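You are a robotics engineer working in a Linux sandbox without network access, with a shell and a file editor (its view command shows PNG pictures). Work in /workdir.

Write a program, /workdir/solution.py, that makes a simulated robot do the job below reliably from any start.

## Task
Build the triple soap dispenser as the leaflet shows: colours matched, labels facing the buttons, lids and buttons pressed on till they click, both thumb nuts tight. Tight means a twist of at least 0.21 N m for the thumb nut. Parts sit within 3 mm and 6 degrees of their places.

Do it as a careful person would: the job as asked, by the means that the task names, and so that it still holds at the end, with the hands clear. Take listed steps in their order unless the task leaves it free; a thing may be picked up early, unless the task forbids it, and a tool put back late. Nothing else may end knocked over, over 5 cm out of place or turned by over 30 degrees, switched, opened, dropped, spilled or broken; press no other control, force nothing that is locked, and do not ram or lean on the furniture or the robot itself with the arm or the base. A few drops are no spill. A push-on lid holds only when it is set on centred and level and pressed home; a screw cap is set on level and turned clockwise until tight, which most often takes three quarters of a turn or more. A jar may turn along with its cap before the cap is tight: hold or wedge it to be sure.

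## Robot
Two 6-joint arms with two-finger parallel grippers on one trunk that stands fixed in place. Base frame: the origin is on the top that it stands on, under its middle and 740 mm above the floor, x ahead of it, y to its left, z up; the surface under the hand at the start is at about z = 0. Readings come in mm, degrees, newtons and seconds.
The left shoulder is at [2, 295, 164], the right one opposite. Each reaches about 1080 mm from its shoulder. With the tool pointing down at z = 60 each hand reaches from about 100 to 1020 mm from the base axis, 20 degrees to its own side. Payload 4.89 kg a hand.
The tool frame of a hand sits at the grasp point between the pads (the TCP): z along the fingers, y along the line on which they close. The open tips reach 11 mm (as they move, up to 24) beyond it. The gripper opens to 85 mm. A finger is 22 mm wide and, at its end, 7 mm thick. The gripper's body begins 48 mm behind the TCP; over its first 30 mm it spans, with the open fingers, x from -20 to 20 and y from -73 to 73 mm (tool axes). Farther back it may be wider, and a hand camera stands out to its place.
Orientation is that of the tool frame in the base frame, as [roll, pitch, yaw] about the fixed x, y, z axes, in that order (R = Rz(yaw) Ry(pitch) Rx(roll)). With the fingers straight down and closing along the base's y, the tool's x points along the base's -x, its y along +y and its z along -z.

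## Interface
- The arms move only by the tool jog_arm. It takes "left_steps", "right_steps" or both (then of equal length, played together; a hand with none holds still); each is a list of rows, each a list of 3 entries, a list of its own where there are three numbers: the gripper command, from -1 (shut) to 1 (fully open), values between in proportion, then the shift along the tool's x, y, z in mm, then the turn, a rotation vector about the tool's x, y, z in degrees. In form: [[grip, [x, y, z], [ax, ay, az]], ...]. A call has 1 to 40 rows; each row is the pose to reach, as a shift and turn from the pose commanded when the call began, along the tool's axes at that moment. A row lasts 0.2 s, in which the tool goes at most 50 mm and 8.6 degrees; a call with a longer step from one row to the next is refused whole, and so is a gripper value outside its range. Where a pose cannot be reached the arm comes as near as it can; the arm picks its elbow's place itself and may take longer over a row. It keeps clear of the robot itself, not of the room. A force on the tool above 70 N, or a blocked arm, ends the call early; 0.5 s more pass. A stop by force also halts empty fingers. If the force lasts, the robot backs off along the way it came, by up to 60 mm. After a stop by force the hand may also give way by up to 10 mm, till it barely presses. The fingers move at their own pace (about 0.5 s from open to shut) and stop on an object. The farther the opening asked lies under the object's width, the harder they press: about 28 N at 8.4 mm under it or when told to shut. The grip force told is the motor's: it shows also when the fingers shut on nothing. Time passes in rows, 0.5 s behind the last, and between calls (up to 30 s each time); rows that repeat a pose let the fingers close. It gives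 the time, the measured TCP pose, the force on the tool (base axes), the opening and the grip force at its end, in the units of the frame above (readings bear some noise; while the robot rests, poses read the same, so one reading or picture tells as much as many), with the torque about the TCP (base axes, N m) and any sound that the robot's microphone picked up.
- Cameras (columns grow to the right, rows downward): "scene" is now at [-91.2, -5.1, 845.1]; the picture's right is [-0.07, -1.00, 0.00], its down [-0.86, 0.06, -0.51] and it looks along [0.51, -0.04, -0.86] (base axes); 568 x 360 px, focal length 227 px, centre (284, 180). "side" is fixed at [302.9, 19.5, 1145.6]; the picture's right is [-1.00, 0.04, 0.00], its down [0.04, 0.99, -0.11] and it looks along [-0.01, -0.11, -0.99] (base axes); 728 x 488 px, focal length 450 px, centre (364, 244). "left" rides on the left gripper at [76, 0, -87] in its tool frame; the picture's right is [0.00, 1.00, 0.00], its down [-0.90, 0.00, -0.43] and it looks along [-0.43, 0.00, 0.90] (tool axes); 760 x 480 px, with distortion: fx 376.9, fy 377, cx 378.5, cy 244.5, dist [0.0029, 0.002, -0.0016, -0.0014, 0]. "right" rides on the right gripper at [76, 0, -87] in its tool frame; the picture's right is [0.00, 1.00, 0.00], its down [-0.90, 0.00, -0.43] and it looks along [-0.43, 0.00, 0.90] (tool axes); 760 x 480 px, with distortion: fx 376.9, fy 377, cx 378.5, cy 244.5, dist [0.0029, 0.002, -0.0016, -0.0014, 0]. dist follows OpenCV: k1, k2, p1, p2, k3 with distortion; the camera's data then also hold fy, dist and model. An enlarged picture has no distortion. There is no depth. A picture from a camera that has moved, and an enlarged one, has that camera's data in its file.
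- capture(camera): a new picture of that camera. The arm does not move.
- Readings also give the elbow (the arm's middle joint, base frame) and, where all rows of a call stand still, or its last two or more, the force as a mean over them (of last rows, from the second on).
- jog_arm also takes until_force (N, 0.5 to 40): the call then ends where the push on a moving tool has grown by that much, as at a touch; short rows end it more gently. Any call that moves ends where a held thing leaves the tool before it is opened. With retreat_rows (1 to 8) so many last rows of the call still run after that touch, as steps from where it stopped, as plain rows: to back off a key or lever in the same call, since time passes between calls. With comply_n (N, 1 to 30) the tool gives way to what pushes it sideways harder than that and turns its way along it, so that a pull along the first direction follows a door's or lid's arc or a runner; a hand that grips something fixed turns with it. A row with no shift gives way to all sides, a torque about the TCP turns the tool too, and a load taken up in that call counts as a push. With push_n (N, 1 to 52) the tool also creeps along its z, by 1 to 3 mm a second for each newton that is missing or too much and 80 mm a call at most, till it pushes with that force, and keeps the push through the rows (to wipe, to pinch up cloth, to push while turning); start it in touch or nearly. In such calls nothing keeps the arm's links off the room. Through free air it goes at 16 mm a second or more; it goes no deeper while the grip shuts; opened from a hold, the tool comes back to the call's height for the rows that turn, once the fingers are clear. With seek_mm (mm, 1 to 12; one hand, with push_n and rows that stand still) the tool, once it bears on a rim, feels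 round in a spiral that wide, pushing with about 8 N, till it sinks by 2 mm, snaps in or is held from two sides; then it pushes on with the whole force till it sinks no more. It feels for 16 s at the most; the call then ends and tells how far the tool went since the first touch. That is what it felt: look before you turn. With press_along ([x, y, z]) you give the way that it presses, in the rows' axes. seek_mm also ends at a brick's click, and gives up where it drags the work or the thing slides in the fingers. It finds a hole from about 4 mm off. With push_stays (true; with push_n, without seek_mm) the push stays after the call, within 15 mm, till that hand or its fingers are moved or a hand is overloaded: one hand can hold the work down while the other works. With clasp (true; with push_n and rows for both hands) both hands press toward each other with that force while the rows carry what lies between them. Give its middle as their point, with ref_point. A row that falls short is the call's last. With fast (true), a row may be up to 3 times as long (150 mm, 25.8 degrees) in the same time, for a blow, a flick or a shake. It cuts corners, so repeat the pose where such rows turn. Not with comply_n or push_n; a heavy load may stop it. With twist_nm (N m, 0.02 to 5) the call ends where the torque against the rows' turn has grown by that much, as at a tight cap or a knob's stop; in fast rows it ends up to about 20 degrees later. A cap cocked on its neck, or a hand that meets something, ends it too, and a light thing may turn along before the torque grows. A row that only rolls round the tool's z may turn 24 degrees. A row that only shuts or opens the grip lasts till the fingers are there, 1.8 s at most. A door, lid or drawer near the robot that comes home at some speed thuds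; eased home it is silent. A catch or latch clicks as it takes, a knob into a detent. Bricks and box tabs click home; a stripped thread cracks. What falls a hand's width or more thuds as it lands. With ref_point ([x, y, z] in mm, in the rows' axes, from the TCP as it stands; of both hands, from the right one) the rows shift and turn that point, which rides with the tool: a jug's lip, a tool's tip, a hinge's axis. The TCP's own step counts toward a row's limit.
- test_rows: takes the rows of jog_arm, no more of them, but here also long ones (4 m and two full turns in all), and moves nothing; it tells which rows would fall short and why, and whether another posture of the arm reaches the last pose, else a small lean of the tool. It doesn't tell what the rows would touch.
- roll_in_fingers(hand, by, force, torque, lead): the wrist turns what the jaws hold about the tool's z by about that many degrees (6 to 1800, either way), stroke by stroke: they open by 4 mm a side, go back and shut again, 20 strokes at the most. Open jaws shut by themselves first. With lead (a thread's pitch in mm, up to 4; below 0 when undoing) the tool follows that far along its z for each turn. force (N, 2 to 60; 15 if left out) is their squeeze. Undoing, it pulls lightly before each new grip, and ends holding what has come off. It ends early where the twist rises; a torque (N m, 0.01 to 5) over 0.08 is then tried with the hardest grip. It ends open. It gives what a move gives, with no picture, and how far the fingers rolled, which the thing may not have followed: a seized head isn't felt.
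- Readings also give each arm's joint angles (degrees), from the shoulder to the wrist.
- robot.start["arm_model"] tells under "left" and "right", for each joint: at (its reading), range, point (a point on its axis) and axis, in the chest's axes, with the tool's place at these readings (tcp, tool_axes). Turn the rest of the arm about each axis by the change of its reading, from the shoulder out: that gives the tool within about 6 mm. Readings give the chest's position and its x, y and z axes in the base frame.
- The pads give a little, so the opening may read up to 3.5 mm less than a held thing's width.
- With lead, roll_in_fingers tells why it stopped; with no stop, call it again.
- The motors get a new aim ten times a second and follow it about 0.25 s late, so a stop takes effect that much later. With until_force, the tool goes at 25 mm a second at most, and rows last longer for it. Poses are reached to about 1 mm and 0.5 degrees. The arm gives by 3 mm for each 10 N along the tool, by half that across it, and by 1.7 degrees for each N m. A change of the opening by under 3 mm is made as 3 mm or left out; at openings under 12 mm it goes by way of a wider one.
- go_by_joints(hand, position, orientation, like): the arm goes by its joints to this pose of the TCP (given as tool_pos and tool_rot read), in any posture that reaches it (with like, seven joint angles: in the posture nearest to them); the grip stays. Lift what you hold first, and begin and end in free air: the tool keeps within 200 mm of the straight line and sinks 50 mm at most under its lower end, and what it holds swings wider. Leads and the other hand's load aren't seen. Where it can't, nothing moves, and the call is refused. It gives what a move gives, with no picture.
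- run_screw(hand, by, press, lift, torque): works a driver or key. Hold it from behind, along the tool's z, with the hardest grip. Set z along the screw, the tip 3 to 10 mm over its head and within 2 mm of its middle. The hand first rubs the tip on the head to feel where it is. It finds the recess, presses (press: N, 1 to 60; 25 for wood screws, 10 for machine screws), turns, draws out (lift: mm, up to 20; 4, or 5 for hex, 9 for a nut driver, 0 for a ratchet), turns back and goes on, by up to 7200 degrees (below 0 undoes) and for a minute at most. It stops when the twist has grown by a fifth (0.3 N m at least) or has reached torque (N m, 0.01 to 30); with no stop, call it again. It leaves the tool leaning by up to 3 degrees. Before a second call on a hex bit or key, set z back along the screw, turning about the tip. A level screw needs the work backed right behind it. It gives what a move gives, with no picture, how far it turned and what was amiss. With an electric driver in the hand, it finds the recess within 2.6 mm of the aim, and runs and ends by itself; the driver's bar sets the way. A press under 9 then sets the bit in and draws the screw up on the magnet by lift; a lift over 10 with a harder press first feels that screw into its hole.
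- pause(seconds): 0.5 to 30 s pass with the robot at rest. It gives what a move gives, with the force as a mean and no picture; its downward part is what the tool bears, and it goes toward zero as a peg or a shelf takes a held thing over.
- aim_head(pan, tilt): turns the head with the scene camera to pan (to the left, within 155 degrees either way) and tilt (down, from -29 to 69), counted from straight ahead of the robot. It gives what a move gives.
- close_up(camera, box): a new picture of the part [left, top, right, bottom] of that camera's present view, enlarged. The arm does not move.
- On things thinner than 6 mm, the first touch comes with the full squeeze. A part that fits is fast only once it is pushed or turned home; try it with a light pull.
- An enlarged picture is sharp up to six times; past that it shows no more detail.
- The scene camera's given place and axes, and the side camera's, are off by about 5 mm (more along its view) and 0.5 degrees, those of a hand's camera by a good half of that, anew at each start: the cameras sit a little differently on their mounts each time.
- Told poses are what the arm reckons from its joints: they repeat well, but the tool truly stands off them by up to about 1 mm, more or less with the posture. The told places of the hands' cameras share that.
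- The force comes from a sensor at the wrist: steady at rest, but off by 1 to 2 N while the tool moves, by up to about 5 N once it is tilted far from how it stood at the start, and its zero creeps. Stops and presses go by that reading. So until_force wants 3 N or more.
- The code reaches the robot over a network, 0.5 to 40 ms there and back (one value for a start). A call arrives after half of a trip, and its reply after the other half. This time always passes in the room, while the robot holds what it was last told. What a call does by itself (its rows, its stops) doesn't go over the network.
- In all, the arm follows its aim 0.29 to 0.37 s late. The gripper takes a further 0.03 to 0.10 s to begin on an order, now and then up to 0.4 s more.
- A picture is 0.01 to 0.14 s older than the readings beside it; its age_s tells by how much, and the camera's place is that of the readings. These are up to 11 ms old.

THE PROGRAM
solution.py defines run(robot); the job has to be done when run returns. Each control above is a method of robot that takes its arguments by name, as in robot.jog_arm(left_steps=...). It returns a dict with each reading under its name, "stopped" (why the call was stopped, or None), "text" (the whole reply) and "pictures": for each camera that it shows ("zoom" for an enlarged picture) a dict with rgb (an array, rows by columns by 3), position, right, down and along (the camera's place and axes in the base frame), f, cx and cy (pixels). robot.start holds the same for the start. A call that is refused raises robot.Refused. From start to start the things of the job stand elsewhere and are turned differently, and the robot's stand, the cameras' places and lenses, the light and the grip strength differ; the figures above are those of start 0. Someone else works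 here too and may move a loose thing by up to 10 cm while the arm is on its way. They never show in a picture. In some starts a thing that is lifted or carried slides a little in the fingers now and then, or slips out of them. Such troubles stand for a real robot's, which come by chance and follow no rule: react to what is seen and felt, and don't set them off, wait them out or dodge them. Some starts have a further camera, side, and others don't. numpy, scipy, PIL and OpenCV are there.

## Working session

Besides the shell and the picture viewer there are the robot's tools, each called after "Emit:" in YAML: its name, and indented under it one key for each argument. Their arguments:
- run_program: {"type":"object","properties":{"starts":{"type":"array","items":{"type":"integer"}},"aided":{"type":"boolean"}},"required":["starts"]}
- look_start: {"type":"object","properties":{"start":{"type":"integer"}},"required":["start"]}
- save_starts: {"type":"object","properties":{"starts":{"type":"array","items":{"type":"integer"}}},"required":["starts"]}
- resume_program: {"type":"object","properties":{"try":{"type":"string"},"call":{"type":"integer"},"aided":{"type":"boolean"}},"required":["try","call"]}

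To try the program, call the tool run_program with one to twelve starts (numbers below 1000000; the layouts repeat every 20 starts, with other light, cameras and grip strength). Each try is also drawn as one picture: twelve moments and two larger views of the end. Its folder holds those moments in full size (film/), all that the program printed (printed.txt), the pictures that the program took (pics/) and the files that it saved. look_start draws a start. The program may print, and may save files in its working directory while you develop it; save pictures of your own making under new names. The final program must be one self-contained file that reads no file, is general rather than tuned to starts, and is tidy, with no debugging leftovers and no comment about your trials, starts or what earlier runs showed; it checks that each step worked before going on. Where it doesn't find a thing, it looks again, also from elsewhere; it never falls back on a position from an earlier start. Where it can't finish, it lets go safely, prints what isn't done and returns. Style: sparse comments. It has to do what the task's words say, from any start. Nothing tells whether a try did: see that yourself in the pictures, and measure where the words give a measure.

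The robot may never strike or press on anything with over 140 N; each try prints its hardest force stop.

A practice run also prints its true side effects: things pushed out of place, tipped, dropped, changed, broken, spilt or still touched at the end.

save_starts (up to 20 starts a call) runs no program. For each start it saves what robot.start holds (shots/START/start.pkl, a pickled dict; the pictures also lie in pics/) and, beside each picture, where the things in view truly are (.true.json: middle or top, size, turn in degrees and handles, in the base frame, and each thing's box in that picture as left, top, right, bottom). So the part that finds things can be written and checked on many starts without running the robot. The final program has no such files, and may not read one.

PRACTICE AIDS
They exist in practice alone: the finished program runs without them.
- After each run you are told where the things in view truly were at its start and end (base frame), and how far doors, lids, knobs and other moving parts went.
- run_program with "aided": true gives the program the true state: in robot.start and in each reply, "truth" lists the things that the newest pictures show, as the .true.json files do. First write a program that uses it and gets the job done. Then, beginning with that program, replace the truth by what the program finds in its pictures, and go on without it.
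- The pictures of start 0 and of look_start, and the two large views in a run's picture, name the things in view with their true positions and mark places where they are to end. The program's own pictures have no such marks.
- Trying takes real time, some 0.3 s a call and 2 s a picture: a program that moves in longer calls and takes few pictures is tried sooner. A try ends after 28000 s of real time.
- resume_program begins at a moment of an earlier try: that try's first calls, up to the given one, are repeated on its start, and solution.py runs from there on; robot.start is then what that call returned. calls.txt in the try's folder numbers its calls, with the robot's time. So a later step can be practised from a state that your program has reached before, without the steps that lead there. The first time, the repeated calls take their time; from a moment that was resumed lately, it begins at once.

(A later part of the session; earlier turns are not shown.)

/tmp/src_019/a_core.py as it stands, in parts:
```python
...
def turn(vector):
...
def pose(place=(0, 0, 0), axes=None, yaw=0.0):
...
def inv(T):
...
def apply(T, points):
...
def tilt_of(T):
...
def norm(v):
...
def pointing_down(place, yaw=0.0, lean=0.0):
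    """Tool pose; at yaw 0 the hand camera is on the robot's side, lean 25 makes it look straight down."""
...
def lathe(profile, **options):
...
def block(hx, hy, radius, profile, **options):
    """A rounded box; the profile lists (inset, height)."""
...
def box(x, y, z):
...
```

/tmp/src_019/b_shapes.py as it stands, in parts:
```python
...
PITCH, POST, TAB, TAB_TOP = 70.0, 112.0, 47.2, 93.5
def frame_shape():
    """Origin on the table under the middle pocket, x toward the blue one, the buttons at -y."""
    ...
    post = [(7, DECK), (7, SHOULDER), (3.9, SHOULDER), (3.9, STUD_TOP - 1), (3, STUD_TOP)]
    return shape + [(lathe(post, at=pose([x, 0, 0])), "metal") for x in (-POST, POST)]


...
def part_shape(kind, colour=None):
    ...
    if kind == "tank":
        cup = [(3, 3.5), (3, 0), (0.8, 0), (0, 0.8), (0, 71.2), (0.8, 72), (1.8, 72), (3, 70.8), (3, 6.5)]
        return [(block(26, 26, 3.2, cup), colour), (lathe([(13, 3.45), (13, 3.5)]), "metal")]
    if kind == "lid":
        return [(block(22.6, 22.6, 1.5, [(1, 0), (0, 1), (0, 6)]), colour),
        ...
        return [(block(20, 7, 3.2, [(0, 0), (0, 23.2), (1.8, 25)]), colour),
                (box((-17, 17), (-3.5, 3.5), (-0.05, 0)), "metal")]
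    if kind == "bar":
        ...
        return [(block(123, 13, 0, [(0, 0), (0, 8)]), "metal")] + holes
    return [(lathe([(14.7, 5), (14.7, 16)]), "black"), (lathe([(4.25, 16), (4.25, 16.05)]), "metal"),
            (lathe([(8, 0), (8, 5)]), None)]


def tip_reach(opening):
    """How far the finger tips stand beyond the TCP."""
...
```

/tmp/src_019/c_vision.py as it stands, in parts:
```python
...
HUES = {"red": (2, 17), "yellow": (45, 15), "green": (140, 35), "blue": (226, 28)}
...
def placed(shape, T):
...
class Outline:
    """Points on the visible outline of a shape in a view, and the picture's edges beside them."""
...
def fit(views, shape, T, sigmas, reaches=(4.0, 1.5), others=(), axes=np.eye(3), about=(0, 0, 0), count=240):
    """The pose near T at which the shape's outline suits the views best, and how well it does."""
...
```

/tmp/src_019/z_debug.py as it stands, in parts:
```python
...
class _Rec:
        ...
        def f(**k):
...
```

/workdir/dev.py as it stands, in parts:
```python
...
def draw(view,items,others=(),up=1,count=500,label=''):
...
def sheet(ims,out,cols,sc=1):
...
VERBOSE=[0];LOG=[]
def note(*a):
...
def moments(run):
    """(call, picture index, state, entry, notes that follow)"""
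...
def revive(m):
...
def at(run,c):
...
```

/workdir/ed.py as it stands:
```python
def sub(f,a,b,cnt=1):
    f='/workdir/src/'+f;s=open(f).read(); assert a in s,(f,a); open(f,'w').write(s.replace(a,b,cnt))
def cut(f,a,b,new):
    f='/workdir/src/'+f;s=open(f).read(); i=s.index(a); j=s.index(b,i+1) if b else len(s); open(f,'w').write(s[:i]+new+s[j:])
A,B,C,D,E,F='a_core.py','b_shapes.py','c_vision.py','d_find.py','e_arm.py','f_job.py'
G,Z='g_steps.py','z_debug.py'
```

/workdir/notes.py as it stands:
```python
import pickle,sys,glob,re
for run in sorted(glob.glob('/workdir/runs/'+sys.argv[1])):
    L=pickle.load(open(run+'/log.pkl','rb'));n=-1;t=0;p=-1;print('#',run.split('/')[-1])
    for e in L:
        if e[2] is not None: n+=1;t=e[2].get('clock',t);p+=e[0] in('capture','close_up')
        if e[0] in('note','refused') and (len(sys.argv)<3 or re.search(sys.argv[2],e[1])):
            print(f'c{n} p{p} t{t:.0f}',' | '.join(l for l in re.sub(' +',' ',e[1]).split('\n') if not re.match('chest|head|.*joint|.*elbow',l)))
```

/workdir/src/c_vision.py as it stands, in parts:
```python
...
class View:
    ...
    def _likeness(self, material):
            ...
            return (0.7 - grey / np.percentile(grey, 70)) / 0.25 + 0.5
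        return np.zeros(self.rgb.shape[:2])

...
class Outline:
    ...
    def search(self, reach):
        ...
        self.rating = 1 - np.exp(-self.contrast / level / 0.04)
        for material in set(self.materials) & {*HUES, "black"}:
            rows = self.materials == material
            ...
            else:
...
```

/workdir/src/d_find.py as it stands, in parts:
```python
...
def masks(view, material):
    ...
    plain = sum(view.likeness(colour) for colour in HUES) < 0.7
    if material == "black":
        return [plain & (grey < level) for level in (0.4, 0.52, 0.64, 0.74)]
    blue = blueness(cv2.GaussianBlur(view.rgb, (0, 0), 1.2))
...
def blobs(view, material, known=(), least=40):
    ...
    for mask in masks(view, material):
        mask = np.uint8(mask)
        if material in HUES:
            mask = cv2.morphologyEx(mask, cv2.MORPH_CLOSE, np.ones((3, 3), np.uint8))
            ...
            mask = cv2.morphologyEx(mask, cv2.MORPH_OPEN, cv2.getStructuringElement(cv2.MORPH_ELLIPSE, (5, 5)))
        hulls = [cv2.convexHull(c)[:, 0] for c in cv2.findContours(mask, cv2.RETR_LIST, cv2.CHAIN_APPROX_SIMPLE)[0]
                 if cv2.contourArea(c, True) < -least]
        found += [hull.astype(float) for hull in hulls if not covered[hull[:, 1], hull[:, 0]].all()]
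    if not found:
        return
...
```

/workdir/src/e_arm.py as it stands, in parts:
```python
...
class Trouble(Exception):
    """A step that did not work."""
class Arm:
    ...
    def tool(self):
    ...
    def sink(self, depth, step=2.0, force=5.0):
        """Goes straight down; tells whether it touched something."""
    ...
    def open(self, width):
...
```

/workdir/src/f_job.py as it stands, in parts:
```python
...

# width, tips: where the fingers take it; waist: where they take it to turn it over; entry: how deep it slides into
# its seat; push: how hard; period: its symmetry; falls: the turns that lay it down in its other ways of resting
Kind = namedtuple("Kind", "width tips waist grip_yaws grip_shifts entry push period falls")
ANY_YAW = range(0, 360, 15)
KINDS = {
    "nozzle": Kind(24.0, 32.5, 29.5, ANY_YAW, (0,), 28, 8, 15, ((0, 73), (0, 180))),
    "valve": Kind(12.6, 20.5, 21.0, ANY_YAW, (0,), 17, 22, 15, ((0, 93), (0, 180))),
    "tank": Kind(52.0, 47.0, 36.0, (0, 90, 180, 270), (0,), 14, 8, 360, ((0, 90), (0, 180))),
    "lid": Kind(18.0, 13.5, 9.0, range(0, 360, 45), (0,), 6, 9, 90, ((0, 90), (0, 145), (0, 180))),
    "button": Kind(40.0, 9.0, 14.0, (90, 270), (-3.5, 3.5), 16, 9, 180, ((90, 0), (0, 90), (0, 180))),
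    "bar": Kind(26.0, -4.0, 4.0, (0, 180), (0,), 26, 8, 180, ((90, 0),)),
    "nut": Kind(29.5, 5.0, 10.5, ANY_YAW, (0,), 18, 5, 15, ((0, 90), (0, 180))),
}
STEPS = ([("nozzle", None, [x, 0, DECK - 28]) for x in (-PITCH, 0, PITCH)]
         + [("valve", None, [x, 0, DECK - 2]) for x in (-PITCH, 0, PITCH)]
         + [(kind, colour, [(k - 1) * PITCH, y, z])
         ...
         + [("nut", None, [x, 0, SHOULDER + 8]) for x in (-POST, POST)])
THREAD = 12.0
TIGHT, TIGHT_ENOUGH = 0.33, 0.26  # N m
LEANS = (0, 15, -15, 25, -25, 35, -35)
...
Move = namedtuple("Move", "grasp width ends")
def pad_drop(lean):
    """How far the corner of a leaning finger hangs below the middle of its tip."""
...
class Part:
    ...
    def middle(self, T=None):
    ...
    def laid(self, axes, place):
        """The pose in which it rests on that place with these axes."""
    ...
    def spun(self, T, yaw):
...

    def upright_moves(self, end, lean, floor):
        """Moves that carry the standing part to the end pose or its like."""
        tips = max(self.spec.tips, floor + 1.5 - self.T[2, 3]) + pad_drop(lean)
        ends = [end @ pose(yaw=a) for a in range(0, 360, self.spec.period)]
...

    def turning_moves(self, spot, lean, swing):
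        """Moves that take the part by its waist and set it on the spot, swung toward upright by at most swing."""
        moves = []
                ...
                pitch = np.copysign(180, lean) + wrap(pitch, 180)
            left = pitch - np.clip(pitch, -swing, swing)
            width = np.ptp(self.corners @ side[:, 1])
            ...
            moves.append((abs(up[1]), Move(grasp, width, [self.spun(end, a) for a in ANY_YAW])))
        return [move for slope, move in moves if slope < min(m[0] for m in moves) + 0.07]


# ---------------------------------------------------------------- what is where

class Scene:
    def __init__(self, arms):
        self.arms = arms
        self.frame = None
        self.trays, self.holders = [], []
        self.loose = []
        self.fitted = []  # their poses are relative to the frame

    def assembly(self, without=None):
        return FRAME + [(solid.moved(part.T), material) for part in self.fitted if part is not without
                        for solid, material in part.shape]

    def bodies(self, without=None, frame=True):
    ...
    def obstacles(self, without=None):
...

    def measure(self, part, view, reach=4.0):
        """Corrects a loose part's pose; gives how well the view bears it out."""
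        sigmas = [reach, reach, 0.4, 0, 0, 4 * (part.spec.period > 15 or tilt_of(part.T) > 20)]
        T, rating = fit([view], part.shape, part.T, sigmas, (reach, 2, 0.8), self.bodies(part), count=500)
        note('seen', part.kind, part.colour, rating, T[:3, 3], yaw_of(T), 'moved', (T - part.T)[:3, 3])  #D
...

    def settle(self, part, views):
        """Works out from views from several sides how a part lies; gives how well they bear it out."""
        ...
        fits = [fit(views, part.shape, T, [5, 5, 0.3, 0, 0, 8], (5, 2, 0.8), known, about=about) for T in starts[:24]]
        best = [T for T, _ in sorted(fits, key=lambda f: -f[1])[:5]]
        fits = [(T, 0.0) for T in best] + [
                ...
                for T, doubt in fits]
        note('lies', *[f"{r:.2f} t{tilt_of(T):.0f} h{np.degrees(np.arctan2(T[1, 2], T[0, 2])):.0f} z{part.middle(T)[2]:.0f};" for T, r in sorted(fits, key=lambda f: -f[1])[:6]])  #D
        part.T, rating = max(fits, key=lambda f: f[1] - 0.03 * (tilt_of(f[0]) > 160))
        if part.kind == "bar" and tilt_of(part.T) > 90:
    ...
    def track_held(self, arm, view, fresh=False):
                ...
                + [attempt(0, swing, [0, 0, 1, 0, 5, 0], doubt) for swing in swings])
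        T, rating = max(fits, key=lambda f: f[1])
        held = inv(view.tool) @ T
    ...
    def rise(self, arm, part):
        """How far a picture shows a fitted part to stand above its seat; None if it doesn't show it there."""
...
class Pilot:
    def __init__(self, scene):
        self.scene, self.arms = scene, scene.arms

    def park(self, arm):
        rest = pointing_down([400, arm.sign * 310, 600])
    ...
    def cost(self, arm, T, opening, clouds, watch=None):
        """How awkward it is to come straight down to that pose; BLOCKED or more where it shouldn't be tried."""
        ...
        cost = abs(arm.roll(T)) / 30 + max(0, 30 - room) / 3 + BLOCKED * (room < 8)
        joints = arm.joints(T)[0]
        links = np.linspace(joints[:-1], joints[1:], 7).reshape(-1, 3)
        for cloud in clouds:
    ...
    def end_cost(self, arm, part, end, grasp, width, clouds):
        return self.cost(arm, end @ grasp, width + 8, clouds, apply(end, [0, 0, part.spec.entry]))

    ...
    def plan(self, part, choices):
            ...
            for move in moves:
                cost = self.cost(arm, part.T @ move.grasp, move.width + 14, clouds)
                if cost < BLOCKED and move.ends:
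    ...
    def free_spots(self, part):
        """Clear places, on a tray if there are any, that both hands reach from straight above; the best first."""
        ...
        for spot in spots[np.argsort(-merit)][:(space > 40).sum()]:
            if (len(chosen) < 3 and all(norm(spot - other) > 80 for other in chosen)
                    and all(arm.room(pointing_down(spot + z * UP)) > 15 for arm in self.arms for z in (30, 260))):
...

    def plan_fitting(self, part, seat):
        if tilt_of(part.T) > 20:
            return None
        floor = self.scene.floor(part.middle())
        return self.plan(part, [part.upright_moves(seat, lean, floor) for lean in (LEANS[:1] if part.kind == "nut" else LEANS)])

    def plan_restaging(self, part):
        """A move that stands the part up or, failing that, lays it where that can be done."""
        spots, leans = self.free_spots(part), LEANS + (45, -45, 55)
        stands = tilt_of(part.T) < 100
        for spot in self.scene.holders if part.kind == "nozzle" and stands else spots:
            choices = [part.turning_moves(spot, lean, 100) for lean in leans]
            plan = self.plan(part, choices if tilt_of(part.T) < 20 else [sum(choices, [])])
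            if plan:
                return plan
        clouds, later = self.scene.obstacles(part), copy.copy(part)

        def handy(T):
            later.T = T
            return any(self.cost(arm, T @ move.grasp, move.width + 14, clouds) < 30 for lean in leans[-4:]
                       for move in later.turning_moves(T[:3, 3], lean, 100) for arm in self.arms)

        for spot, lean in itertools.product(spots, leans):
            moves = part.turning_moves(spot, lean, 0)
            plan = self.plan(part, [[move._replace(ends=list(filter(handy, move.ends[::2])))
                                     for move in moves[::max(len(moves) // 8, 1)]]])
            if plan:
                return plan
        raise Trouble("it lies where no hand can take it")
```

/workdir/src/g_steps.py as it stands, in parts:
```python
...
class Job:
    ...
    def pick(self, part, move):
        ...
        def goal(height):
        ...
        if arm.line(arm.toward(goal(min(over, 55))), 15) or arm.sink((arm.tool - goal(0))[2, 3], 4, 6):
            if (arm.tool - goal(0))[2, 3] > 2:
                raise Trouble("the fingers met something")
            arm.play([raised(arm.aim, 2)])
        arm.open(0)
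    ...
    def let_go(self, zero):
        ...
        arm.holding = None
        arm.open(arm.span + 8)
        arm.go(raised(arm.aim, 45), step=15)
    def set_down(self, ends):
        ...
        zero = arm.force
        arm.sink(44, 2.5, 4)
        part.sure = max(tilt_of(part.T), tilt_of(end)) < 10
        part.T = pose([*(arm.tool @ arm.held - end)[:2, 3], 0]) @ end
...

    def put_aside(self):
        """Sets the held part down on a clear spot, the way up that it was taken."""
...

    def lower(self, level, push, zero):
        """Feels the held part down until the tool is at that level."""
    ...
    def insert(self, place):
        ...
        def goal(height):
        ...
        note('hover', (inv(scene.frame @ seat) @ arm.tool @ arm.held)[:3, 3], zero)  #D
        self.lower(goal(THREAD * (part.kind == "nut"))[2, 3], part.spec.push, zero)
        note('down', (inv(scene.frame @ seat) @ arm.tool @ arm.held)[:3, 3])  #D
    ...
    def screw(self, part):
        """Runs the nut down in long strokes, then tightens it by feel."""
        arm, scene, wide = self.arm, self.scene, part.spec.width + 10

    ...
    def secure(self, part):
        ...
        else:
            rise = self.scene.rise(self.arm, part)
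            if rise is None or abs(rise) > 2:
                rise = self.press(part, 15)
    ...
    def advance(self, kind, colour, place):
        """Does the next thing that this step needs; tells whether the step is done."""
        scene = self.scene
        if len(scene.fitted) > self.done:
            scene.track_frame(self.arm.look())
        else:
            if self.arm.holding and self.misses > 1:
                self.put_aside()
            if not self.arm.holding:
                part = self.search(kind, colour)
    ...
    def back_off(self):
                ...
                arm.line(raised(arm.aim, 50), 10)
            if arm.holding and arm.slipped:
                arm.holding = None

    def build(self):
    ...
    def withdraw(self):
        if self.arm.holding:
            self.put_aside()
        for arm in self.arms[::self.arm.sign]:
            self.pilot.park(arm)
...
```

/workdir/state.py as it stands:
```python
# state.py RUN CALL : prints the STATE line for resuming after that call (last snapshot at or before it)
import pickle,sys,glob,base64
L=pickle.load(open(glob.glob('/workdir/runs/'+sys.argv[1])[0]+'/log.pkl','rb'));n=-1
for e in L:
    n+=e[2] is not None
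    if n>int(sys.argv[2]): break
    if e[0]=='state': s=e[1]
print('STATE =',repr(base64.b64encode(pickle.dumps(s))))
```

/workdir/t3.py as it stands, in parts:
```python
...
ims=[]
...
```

View /tmp/a.png

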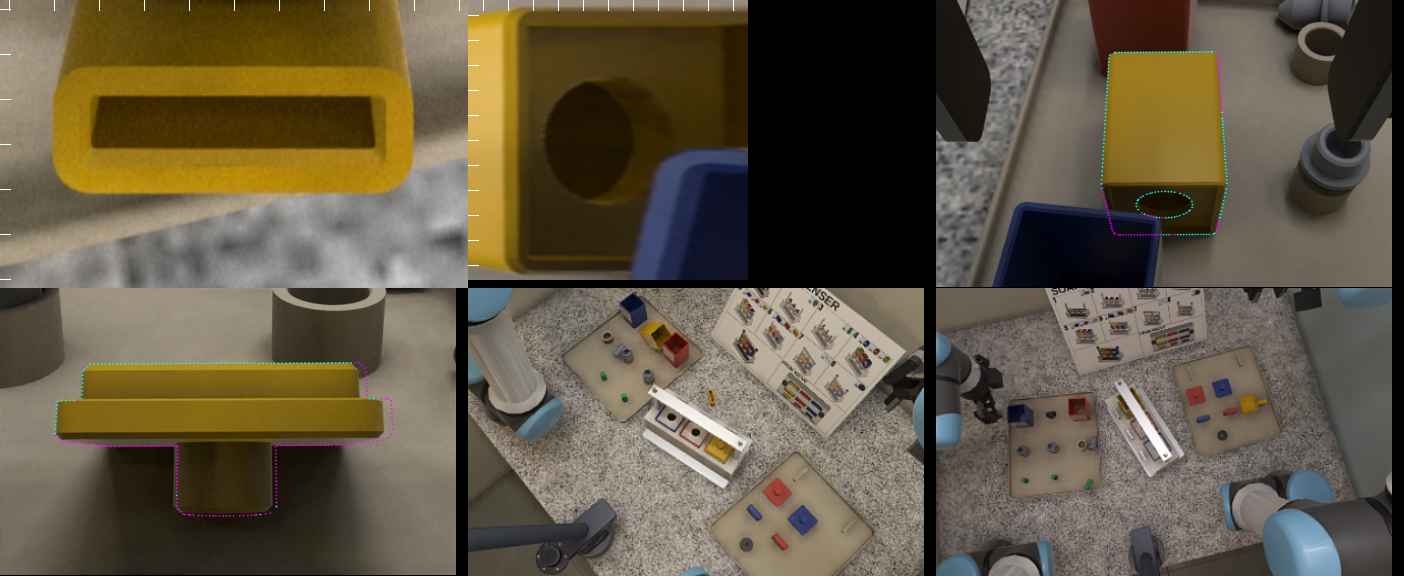

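```bash
cd /workdir && cat > t1.py <<'E'
from ed import *
sub(B,'''        cup = [(3, 3.5), (3, 0), (0.8, 0), (0, 0.8), (0, 71.2), (0.8, 72), (1.8, 72), (3, 70.8), (3, 6.5)]
        return [(block(26, 26, 3.2, cup), colour), (lathe([(13, 3.45), (13, 3.5)]), "metal")]
''','''        cup = [(0.8, 0), (0, 0.8), (0, 71.2), (0.8, 72), (1.8, 72), (3, 70.8), (3, 6.5)]
        return [(block(26, 26, 3.2, cup), colour), (lathe([(12.5, -0.05), (12.5, 0)]), "hole")]
''')
sub(B,'(box((-17, 17), (-3.5, 3.5), (-0.05, 0)), "metal")','(box((-16, 16), (-3, 3), (-0.05, 0)), "hole")')
sub(B,'at=pose([x, 0, 0])), "metal") for x in (-POST, POST)]\n        return [(block(123','at=pose([x, 0, 0])), "hole") for x in (-POST, POST)]\n        return [(block(123')
sub(B,'(lathe([(4.25, 16), (4.25, 16.05)]), "metal")','(lathe([(4.25, 16), (4.25, 16.05)]), "metal")')
sub(D,'''        hulls = [cv2.convexHull(c)[:, 0] for c in cv2.findContours(mask, cv2.RETR_LIST, cv2.CHAIN_APPROX_SIMPLE)[0]
                 if cv2.contourArea(c, True) < -least]
        found += [hull.astype(float) for hull in hulls if not covered[hull[:, 1], hull[:, 0]].all()]
''','''        contours = cv2.findContours(mask, cv2.RETR_LIST, cv2.CHAIN_APPROX_SIMPLE)[0]
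        found += [cv2.convexHull(c)[:, 0].astype(float) for c in contours if cv2.contourArea(c, True) < -least]
''')
sub(D,'''        mask = np.uint8(mask)
        if material in HUES:''','''        mask = np.uint8(mask & ~covered)
        if material in HUES:''')
cut(F,'# width, tips:','STEPS = ','''# width, tips: where the fingers take it; waist: where they take it to turn it over; entry: how deep it slides into
# its seat; short: how far above the seat it is let go; push: how hard it is put in; period: its symmetry;
# falls: the turns that lay it down in its other ways of resting
Kind = namedtuple("Kind", "width tips waist grip_yaws grip_shifts entry short push period falls")
ANY_YAW = range(0, 360, 15)
KINDS = {
    "nozzle": Kind(24.0, 32.5, 29.5, ANY_YAW, (0,), 28, 0, 8, 15, ((0, 73), (0, 180))),
    "valve": Kind(12.6, 15.0, 21.0, ANY_YAW, (0,), 17, 7, 22, 15, ((0, 93), (0, 180))),
    "tank": Kind(52.0, 47.0, 36.0, (0, 90, 180, 270), (0,), 14, 0, 8, 360, ((0, 90), (0, 180))),
    "lid": Kind(18.0, 13.5, 9.0, range(0, 360, 45), (0,), 6, 0, 9, 90, ((0, 90), (0, 145), (0, 180))),
    "button": Kind(40.0, 9.0, 14.0, (90, 270), (-3.5, 3.5), 16, 0, 9, 180, ((90, 0), (0, 90), (0, 180))),
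    "bar": Kind(26.0, -5.0, 4.0, (0, 180), (0,), 26, 0, 8, 180, ((90, 0),)),
    "nut": Kind(29.5, 3.0, 10.5, ANY_YAW, (0,), 18, 12, 5, 15, ((0, 90), (0, 180))),
}
''')
sub(F,'THREAD = 12.0\n','GAPE = 9.0\n')
sub(F,'''    def upright_moves(self, end, lean, floor):''','''    def upright_moves(self, end, lean, floor, lift):''')
sub(F,'''floor + 1.5 - self.T[2, 3]) + pad_drop(lean)''','''floor + 1.5 - self.T[2, 3]) + pad_drop(lean) + lift''')
sub(F,'''    def turning_moves(self, spot, lean, swing):
        """Moves that take the part by its waist and set it on the spot, swung toward upright by at most swing."""''','''    def turning_moves(self, spot, lean):
        """Moves that take the part by its waist and set it on the spot, upright or a quarter turn nearer to that."""''')
sub(F,'np.clip(pitch, -swing, swing)','np.clip(pitch, -100, 100)')
sub(F,'''min(m[0] for m in moves) + 0.07]
''','''min(m[0] for m in moves) + 0.07]

    def pinching_moves(self, ends, lean):
        """Moves that lift the part as it lies, by any two opposite sides."""
        cloud, moves = apply(self.T, self.cloud), []
        axis = self.T[:3, 0 if abs(self.T[2, 2]) > 0.95 else 2]
        lowest = max(cloud[:, 2].min() + 1.5 + pad_drop(lean), cloud[:, 2].max() - 30)
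        for yaw, shift, lift in itertools.product(range(0, 360, 90), (0, -8, 8), (0, 4, 8)):
            tips = pointing_down([*self.middle()[:2], lowest + lift], np.degrees(np.arctan2(axis[1], axis[0])) + yaw, lean)
            x, y, z = (apply(inv(tips), cloud) - [shift, 0, 0]).T
            between, firm = y[(abs(x) < 11) & (z < 0)], y[(abs(x) < 7) & (z < -2)]
            if len(firm) and np.ptp(between) < min(np.ptp(firm) + 0.6, 75):
                grasp = tips @ pose([shift, (firm.min() + firm.max()) / 2, -tip_reach(np.ptp(firm))])
                moves.append(Move(inv(self.T) @ grasp, np.ptp(firm), ends))
        return moves
''')
sub(F,'''        sigmas = [reach, reach, 0.4, 0, 0, 4 * (part.spec.period > 15 or tilt_of(part.T) > 20)]
''','''        sigmas = [4, 4, 1.5, 4, 4, 4] if tilt_of(part.T) > 5 else [4, 4, 0.4, 0, 0, 4 * (part.spec.period > 15)]
''')
sub(F,'def measure(self, part, view, reach=4.0)','def measure(self, part, view)')
sub(F,'sigmas, (reach, 2, 0.8), self.bodies(part)','sigmas, (4, 2, 0.8), self.bodies(part)')
cut(F,'''        best = [T for T, _ in sorted(fits''','''        note('lies', ''','''        resting = [T for T, _ in sorted(fits, key=lambda f: -f[1])[:6]]
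        leaning = [fit(views, part.shape, T, [12, 12, 12, 20, 20, 20], reaches, known, about=about)
                   for T in resting for reaches in ((7, 4, 2, 0.8), (20, 14, 8, 4, 2, 0.8))]
        fits = ([(T, self.evidence(part, T, views)) for T in resting]
                + [(T, self.evidence(part, T, views) - 0.05) for T, _ in sorted(leaning, key=lambda f: -f[1])[:6]])
''')
sub(F,'''    def settle(self, part, views):''','''    def evidence(self, part, T, views):
        """How well the views bear out that pose: its outline, and the holes that tell one end from the other."""
        known, ratings, bonus = self.bodies(part), [], 0.0
        holes = [piece for piece in part.shape if piece[1] == "hole"]
        for view in views:
            seen, rating = fit([view], part.shape, T, [1.5, 1.5, 0, 0, 0, 0], (3, 0.8), known)
            ratings.append(rating)
            around = known + placed(part.shape[:1], seen)
            if holes and Outline(view, holes, seen, around).seen > 0.5:
                bonus += fit([view], holes, seen, [1, 1, 0, 0, 0, 0], (2, 0.8), around, seen[:3, :3])[1] - 0.45
        return np.mean(ratings) + 0.25 * np.clip(bonus, -0.4, 0.4)

    def settle(self, part, views):''')
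sub(F,'key=lambda f: f[1] - 0.03 * (tilt_of(f[0]) > 160))','key=lambda f: f[1])')
sub(F,'''        self.scene, self.arms = scene, scene.arms
''','''        self.scene, self.arms = scene, scene.arms
        self.failed = []  # tool poses that the hand could not get down to
''')
sub(F,'''        joints = arm.joints(T)[0]
''','''        cost += 60 * sum(norm((T - other)[:3, 3]) < 8 and abs(T[:3, 1] @ other[:3, 1]) > 0.8 for other in self.failed)
        joints = arm.joints(T)[0]
''')
sub(F,'width + 8, clouds, apply','width + GAPE, clouds, apply')
sub(F,'self.cost(arm, part.T @ move.grasp, move.width + 14, clouds)','self.cost(arm, part.T @ move.grasp, move.width + GAPE, clouds)')
sub(F,'len(chosen) < 3','len(chosen) < 5')
s=open(F).read();s=s[:s.index('    def plan_fitting')]+'''    def plan_fitting(self, part, seat):
        if tilt_of(part.T) > 20:
            return None
        floor, leans = self.scene.floor(part.middle()), LEANS[:1] if part.kind == "nut" else LEANS
        return self.plan(part, [part.upright_moves(seat, lean, floor, lift) for lean in leans for lift in (0, 4)])

    def plan_restaging(self, part):
        """A move that stands the part up in the clear or, failing that, lays it where that can be done."""
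        spots, leans = self.free_spots(part), LEANS + (45, -45, 55)
        clouds, later, memo = self.scene.obstacles(part), copy.copy(part), {}
        tree = cKDTree(np.concatenate(clouds)[:, :2])

        def handy(T):
            later.T, key = T, tuple(np.round([*part.middle(T), *(10 * T[:3, 2])]) + 0.0)
            if tilt_of(T) < 5:
                return part.kind == "nozzle" or tree.query(apply(T, part.cloud[::10])[:, :2])[0].min() > 6
            if key not in memo:
                memo[key] = any(self.cost(arm, T @ move.grasp, move.width + GAPE, clouds) < 40 for lean in leans[-5:]
                                for move in later.turning_moves(T[:3, 3], lean) for arm in self.arms)
            return memo[key]

        def choices():
            for spot in self.scene.holders if part.kind == "nozzle" and tilt_of(part.T) < 100 else spots:
                lists = [[move._replace(ends=list(filter(handy, move.ends))) for move in part.turning_moves(spot, lean)]
                         for lean in leans]
                yield lists if tilt_of(part.T) < 20 else [sum(lists, [])]
            for spot in spots:
                ends = list(filter(handy, (part.spun(part.laid(part.T[:3, :3], spot), yaw) for yaw in ANY_YAW)))
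                yield [part.pinching_moves(ends, lean) for lean in leans if ends]

        for lists in choices():
            plan = self.plan(part, lists)
            if plan:
                return plan
        raise Trouble("it lies where no hand can take it")


''';open(F,'w').write(s)
s=open(G).read().replace('move.width + 14','move.width + GAPE').replace('arm.span + 8','arm.span + GAPE').replace('part.spec.width + 10','part.spec.width + GAPE');open(G,'w').write(s)
sub(G,'''            if (arm.tool - goal(0))[2, 3] > 2:
''','''            if (arm.tool - goal(0))[2, 3] > 2:
                self.pilot.failed.append(goal(0))
''')
sub(G,'''        arm.sink(44, 2.5, 4)
''','''        if arm.sink(44, 2.5, 4) and (arm.tool @ arm.held - end)[2, 3] > 12 and not self.misses:
            raise Trouble("it met something on the way down")
''')
cut(G,'    def put_aside(self):','    def lower(','')
sub(G,'goal(THREAD * (part.kind == "nut"))','goal(part.spec.short)')
sub(G,'''            rise = self.scene.rise(self.arm, part)
            if rise is None or abs(rise) > 2:''','''            rise = self.scene.rise(self.arm, part)
            if rise is None or abs(rise) > 2 or self.misses:''')
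sub(G,'''        scene = self.scene
        if len(scene.fitted) > self.done:''','''        scene, part = self.scene, self.arm.holding
        if part and self.arm.slipped:
            self.arm.holding, part.T = None, pose(place)
            self.arm.open(85)
            if scene.rise(self.arm, part) is not None:
                scene.fitted.append(part)
        elif part and self.misses > 1:
            self.set_down([part.T])
        if len(scene.fitted) > self.done:''')
sub(G,'''            if self.arm.holding and self.misses > 1:
                self.put_aside()
''','')
sub(G,'''            if arm.holding and arm.slipped:
                arm.holding = None
''','')
sub(G,'''        if self.arm.holding:
            self.put_aside()
''','''        if self.arm.holding and not self.arm.slipped:
            self.set_down([self.arm.holding.T])
''')
sub(G,'''        if arm.sink(44, 2.5, 4) and (arm.tool @ arm.held - end)[2, 3] > 12 and not self.misses:
            raise Trouble("it met something on the way down")
''','''        arm.sink(44, 2.5, 4)
''')
sub(G,'elif part and self.misses > 1:','elif part and (self.misses > 1 or tilt_of(part.T) > 20):')
E
python3 t1.py; cat > t2.py <<'E'
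from dev import *
VERBOSE[0]=1
M={}
for run,ks,kind in (('120',range(41,45),'tank'),('122',range(78,82),'tank'),('122',range(129,133),'button'),('122',range(122,126),'button'),('119',range(30,34),'tank'),('120',range(93,97),'button')):
    ms=M.setdefault(run,moments('021_start'+run));R=[revive(ms[k]) for k in ks];job=R[-1][0];v=R[-1][2]
    p=[p for p in job.scene.loose if p.kind==kind and p.colour=='yellow'][0];t=time.time()
    job.scene.settle(p,[r[2] for r in R if r[2].tool[2,3]<280]);print('  ',round(time.time()-t))
job,arm,v=revive(M['120'][72]);p=[p for p in job.scene.loose if p.kind=='lid' and p.colour=='yellow'][0];job.scene.measure(p,v);print(tilt_of(p.T))
Pilot.can_descend=lambda *a:True
for run,c,kind in (('119',62,'nozzle'),('119',111,'valve'),('119',668,'nut'),('120',60,'nozzle'),('120',106,'valve'),('120',453,'button'),('122',88,'nozzle')):
    job,L=at('021_start'+run,c);sc,pi=job.scene,job.pilot;t=time.time()
    part=[p for p in sc.loose if tilt_of(p.T)>20 and p.kind==kind][-1]
    try: a,m=pi.plan_restaging(part);print('  ',run,kind,m.width,round(time.time()-t))
    except Trouble as e: print(run,kind,e,round(time.time()-t))
E
python3 t2.py
```

```text
lies 0.74 t49 h-89 z47; 0.74 t49 h-89 z47; 0.67 t131 h91 z47; 0.66 t131 h91 z47; 0.31 t37 h-88 z45; 0.18 t90 h86 z30;
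   16
lies 0.76 t49 h-89 z47; 0.76 t49 h-89 z47; 0.74 t49 h-89 z47; 0.58 t131 h91 z47; 0.57 t131 h91 z47; 0.35 t123 h92 z42;
   10
lies 0.80 t180 h100 z17; 0.78 t177 h-172 z16; 0.78 t177 h-170 z16; 0.74 t0 h0 z16; 0.73 t174 h-170 z16; 0.66 t0 h123 z19;
   8
lies 0.86 t90 h-177 z11; 0.84 t90 h2 z11; 0.81 t89 h-177 z11; 0.81 t89 h-177 z11; 0.77 t85 h2 z11; 0.77 t85 h2 z11;
   12
lies 0.70 t90 h74 z30; 0.70 t90 h74 z30; 0.67 t90 h-106 z30; 0.64 t90 h74 z29; 0.64 t90 h74 z29; 0.64 t90 h74 z29;
   16
lies 0.79 t90 h28 z11; 0.76 t90 h-152 z11; 0.74 t94 h28 z11; 0.74 t88 h28 z10; 0.74 t88 h28 z10; 0.72 t89 h-152 z11;
   17
seen lid yellow 0.75 [317.37 164.06  27.62] -0.36 moved [ 0.04  0.59 -0.99]
146.54069252488173Traceback (most recent call last):
  File "/workdir/t1.py", line 94, in <module>
    s=open(F).read();s=s[:s.index('    def plan_fitting')]+'''    def plan_fitting(self, part, seat):
      ~~~~^^^
FileNotFoundError: [Errno 2] No such file or directory: 'f_job.py'
Traceback (most recent call last):
  File "/workdir/t2.py", line 13, in <module>
    try: a,m=pi.plan_restaging(part);print('  ',run,kind,m.width,round(time.time()-t))
             ~~~~~~~~~~~~~~~~~^^^^^^
  File "/workdir/src/f_job.py", line 400, in plan_restaging
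    choices = [part.turning_moves(spot, lean, 100) for lean in leans]
               ~~~~~~~~~~~~~~~~~~^^^^^^^^^^^^^^^^^
TypeError: Part.turning_moves() takes 3 positional arguments but 4 were given
```

```bash
cd /workdir && (echo "from ed import *"; sed -n '94,$p' t1.py | sed "s/open(F/open('src\/'+F/g; s/open(G/open('src\/'+G/g") > t3.py && python3 t3.py && sed -i '4,8d' t2.py && python3 t2.py; cat > t1.py <<'E'
from dev import *
M={};ims=[]
for run,ks,kind in (('122',range(129,133),'button'),('122',range(122,126),'button'),('119',range(30,34),'tank'),('120',range(93,97),'button')):
    ms=M.setdefault(run,moments('021_start'+run));R=[revive(ms[k]) for k in ks];job=R[-1][0];vs=[r[2] for r in R]
    p=[p for p in job.scene.loose if p.kind==kind and p.colour=='yellow'][0];job.scene.settle(p,vs);known=job.scene.bodies(p)
    for T in (p.T,p.T@pose([0,0,p.height],turn([180,0,0]))):
        o=[]
        for view in vs:
            seen, rating = fit([view], p.shape, T, [1.5, 1.5, 0, 0, 0, 0], (3, 0.8), known);around = known + placed(p.shape[:1], seen)
            H,r=fit([view], p.shape[1:], seen, [1, 1, 0, 0, 0, 0], (2, 0.8), around, seen[:3, :3]);o.append(f'{rating:.2f} s{Outline(view, p.shape[1:], seen, around).seen:.1f} h{r:.2f}')
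            if T is p.T: ims.append(draw(view,[(p.shape[1:],H)],around,count=50)[90:390,180:580])
        print(' | '.join(o))
sheet(ims,'/tmp/a.png',4,.8)
E
python3 t1.py
```

```text
plan left 0.0 26.17 -101.32 76.33 to tilt 73.0 [269.35  23.05   7.11]
   119 nozzle 45.110113294448865 5
plan left 15.0 19.04 2.35 75.75 to tilt 93.0 [261.76  19.94   7.86]
   119 valve 14.416973758927327 4
plan left 0.0 14.57 -100.03 17.03 to tilt 90.0 [453.02 194.78  18.7 ]
   119 nut 16.050000000000068 3
120 nozzle it lies where no hand can take it 22
plan left 25.0 33.1 74.34 66.86 to tilt 93.0 [294.52 165.19  11.86]
   120 valve 31.048187933266547 5
plan right 0.0 3.46 37.23 39.41 to tilt 90.0 [298.99 159.09  11.  ]
   120 button 25.050000000000068 9
plan left 0.0 9.48 -88.02 71.19 to tilt 73.0 [293.23 243.1   11.11]
   122 nozzle 45.11011329444892 8
0.92 s1.0 h0.96 | 0.65 s1.0 h0.92 | 0.65 s1.0 h0.95 | 0.80 s1.0 h0.90
0.94 s0.0 h0.00 | 0.56 s0.0 h0.00 | 0.88 s0.0 h0.00 | 0.81 s0.0 h0.00
0.84 s0.0 h0.00 | 0.76 s0.0 h0.00 | 0.77 s1.0 h0.77 | 0.76 s0.0 h0.00
0.76 s1.0 h0.76 | 0.72 s0.0 h0.00 | 0.72 s0.0 h0.00 | 0.74 s0.0 h0.00
0.68 s0.0 h0.00 | 0.69 s0.8 h0.41 | 0.77 s0.0 h0.00 | 0.71 s0.0 h0.00
0.68 s0.0 h0.00 | 0.74 s0.0 h0.00 | 0.78 s0.0 h0.00 | 0.65 s1.0 h0.33
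0.69 s1.0 h0.67 | 0.67 s0.5 h0.99 | 0.75 s0.0 h0.00 | 0.84 s0.0 h0.00
0.61 s0.0 h0.00 | 0.48 s0.0 h0.00 | 0.72 s0.9 h0.67 | 0.72 s0.8 h0.65
```

View /tmp/a.png

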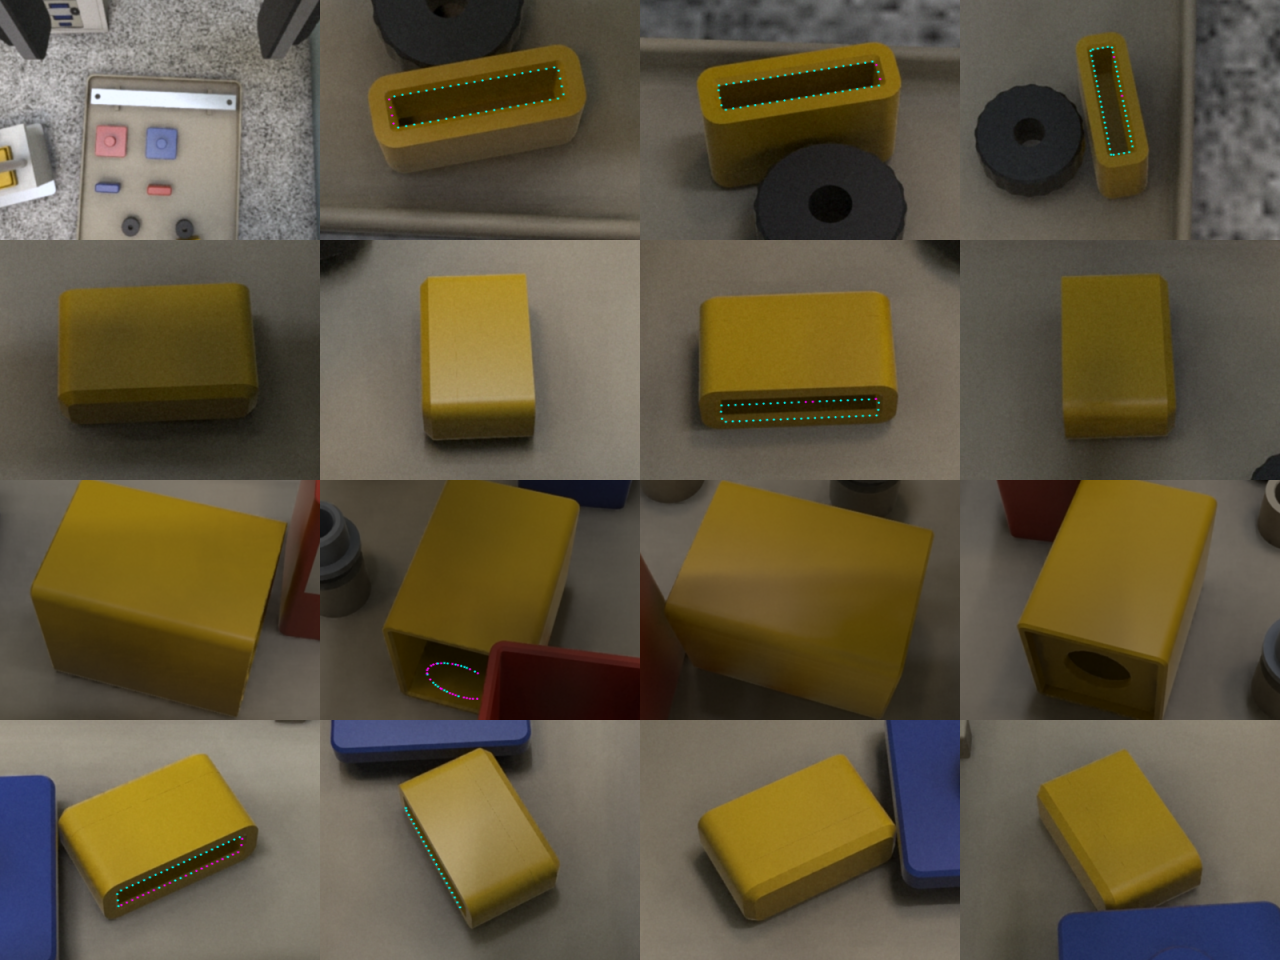

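```bash
cd /workdir && cat > t3.py <<'E'
from ed import *
sub(B,'''        cup = [(0.8, 0), (0, 0.8), (0, 71.2), (0.8, 72), (1.8, 72), (3, 70.8), (3, 6.5)]
        return [(block(26, 26, 3.2, cup), colour), (lathe([(12.5, -0.05), (12.5, 0)]), "hole")]
''','''        cup = [(3, 3.5), (3, 0), (0.8, 0), (0, 0.8), (0, 71.2), (0.8, 72), (1.8, 72), (3, 70.8), (3, 6.5)]
        return [(block(26, 26, 3.2, cup), colour), (lathe([(12.7, 3.45), (12.7, 3.5)]), "hole")]
''')
sub(B,'at=pose([x, 0, 0])), "hole") for x in (-POST, POST)]\n        return [(block(123','at=pose([x, 0, 0])), "metal") for x in (-POST, POST)]\n        return [(block(123')
sub(C,'& {*HUES, "black"}:','& {*HUES, "black", "hole"}:')
sub(C,'''            if material == "black":
                self.contrast''','''            if material not in HUES:
                self.contrast''')
sub(C,'return np.zeros(self.rgb.shape[:2])','return np.ones(self.rgb.shape[:2])')
sub(F,'.seen > 0.5:\n                bonus','.seen > 0.7:\n                bonus')
sub(F,'seen[:3, :3])[1] - 0.45','seen[:3, :3])[1] - 0.3')
sub(F,'0.25 * np.clip(bonus, -0.4, 0.4)','0.5 * np.clip(bonus, -0.3, 0.3)')
E
python3 t3.py; sed -i "s/('120',range(93,97),'button')):/('120',range(93,97),'button'),('119',range(38,42),'tank')):/" t1.py; python3 t1.py; python3 notes.py '017*' 'lies|====='|cut -c1-80; cat > t3.py <<'E'
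from dev import *
VERBOSE[0]=1
ms=moments('017*')
for i,m in enumerate(ms):
    if any(n.startswith('lies') for n in m[4]):
        R=[revive(k) for k in ms[i-3:i+1] if k[3][0]=='close_up'];job=R[-1][0];p=[p for p in job.scene.loose if not p.sure][0];print(p.colour,len(R));job.scene.settle(p,[r[2] for r in R])
E
python3 t3.py
```

```text
0.91 s1.0 h0.94 | 0.57 s1.0 h0.70 | 0.62 s1.0 h0.89 | 0.64 s1.0 h0.55
0.94 s0.0 h0.00 | 0.56 s0.0 h0.00 | 0.87 s0.0 h0.00 | 0.80 s0.0 h0.00
0.83 s0.0 h0.00 | 0.75 s0.0 h0.00 | 0.63 s1.0 h0.62 | 0.74 s0.0 h0.00
0.56 s1.0 h0.30 | 0.71 s0.0 h0.00 | 0.72 s0.0 h0.00 | 0.73 s0.0 h0.00
0.64 s0.0 h0.00 | 0.74 s0.0 h0.00 | 0.75 s0.0 h0.00 | 0.69 s1.0 h0.61
0.63 s0.0 h0.00 | 0.62 s0.7 h0.08 | 0.78 s0.0 h0.00 | 0.73 s0.0 h0.00
0.58 s1.0 h0.54 | 0.62 s0.5 h0.77 | 0.75 s0.0 h0.00 | 0.84 s0.0 h0.00
0.61 s0.0 h0.00 | 0.49 s0.0 h0.00 | 0.63 s1.0 h0.42 | 0.55 s0.8 h0.24
0.69 s0.0 h0.00 | 0.90 s0.0 h0.00 | 0.84 s0.0 h0.00 | 0.73 s0.8 h0.61
0.69 s0.0 h0.00 | 0.73 s0.6 h0.03 | 0.84 s0.0 h0.00 | 0.78 s0.0 h0.00
# 017_start105
c0 p-1 t592 ===== button yellow [-70.0, -47.2, 78.0]
c17 p3 t621 lies 0.74 t90 h-1 z11; 0.72 t91 h-1 z11; 0.71 t86 h179 z10; 0.61 t90
c38 p7 t662 ===== button yellow [-70.0, -47.2, 78.0]
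c47 p9 t674 lies 0.67 t92 h-30 z12; 0.59 t87 h151 z12; 0.56 t90 h150 z11; 0.56 t
c69 p13 t716 ===== button yellow [-70.0, -47.2, 78.0]
c82 p16 t738 lies 0.63 t0 h0 z17; 0.62 t1 h179 z17; 0.44 t179 h-24 z15; 0.36 t18
yellow 3
lies 0.86 t90 h-1 z11; 0.78 t86 h179 z10; 0.78 t86 h179 z10; 0.76 t93 h-1 z12; 0.72 t90 h179 z11; 0.64 t103 h-1 z12;
yellow 4
lies 0.53 t0 h0 z17; 0.48 t1 h179 z17; 0.48 t1 h-180 z17; 0.21 t90 h-14 z11; 0.20 t90 h-15 z11; 0.18 t95 h-14 z11;
```

```bash
cd /workdir && ls && wc -l src/*.py && cat mk.sh mkdrop.sh x_drop.py
```

```text
b_held.py
b_mount.py
b_survey.py
ba.py
brief.py
dev.py
dry.py
ed.py
ev.py
evs.sh
g1.py
g2.py
g3.py
g4.py
g5.py
hist.py
lib0.py
mk.sh
mkdrop.sh
mont.py
notes.py
pics
runs
shots
show.py
slides.py
solution.py
src
start0
state.py
summ.py
t1.py
t2.py
t3.py
vm.py
x1.py
x_drop.py
x_stop.py
  140 src/a_core.py
  106 src/b_shapes.py
  235 src/c_vision.py
  218 src/d_find.py
  215 src/e_arm.py
  425 src/f_job.py
  408 src/g_steps.py
   66 src/z_debug.py
 1813 total
#!/bin/bash
# mk.sh dev | final | resume RUN CALL [extra.py]
cd /workdir
if [ "$1" = final ]; then cat src/[a-y]_*.py | grep -v '#D$' > solution.py; else cat src/[a-z]_*.py > solution.py; fi
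if [ "$1" = resume ]; then python3 state.py $2 $3 >> solution.py; [ -n "$4" ] && cat $4 >> solution.py; fi
[ "$1" = dev ] && [ -n "$2" ] && cat $2 >> solution.py
python3 -c "import ast;ast.parse(open('solution.py').read())"
./mk.sh dev x_drop.py; sed -i 's/parts = \[part for part in self.scene.loose if /parts = [part for part in self.scene.loose if not getattr(part, "skip", 0) and /' solution.py

DROPS = [0, 3, 6, 9, 12, 15, 16]
HEIGHTS = [25, 45, 60]
def _main(job):
    rng = np.random.default_rng(int(abs(job.arms[0].aim[0, 3] * 10 + job.arms[0].wide.focal[0] * 1000)))
    job.survey()
    for arm in job.arms: arm.leaflet = job.scene.frame[0, 3] + 150
    go, pending = Arm.go, []
    def leaky(arm, *st, **k):
        if pending and arm.holding:
            h = pending.pop(); note('DROP', h)
            top = raised(arm.aim, 100); go(arm, raised(arm.aim, 60), **k)
            for p in job.scene.loose: p.skip = p.kind == arm.holding.kind
            tilt = rng.uniform(35, 60) * (0.15 if arm.holding.kind == 'bar' else 1)
            T = max((pose([rng.uniform(-10, 25), -arm.sign * 30, h - 30]) @ arm.aim @ pose(axes=turn([0, s * tilt, 0])) for s in (1, -0.8)), key=arm.room)
            go(arm, T); arm.open(arm.span + 25); go(arm, top); arm.open(0)
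            st = [arm.aim]
        go(arm, *st, **k)
    Arm.go = leaky
    for i in DROPS:
        kind, colour, place = STEPS[i]; pending[:] = [rng.choice(HEIGHTS)]; job.done = len(job.scene.fitted); why = []
        for arm in job.arms: arm.heard = ''
        for n in range(8):
            note('=====', kind, colour, place)
            try:
                if job.advance(kind, colour, place): why = ['ok']; break
            except Trouble as t:
                note('TROUBLE', t); why.append(str(t)); job.back_off()
                if why.count(why[-1]) > 2 or 'nowhere' in why[-1]: break
            except Exception as e:
                note('CRASH', _tb.format_exc()); why.append('CRASH'); job.back_off(); break
        print(kind, n, why[-1:], end='; ')
        if job.arm.holding: job.put_aside()
```

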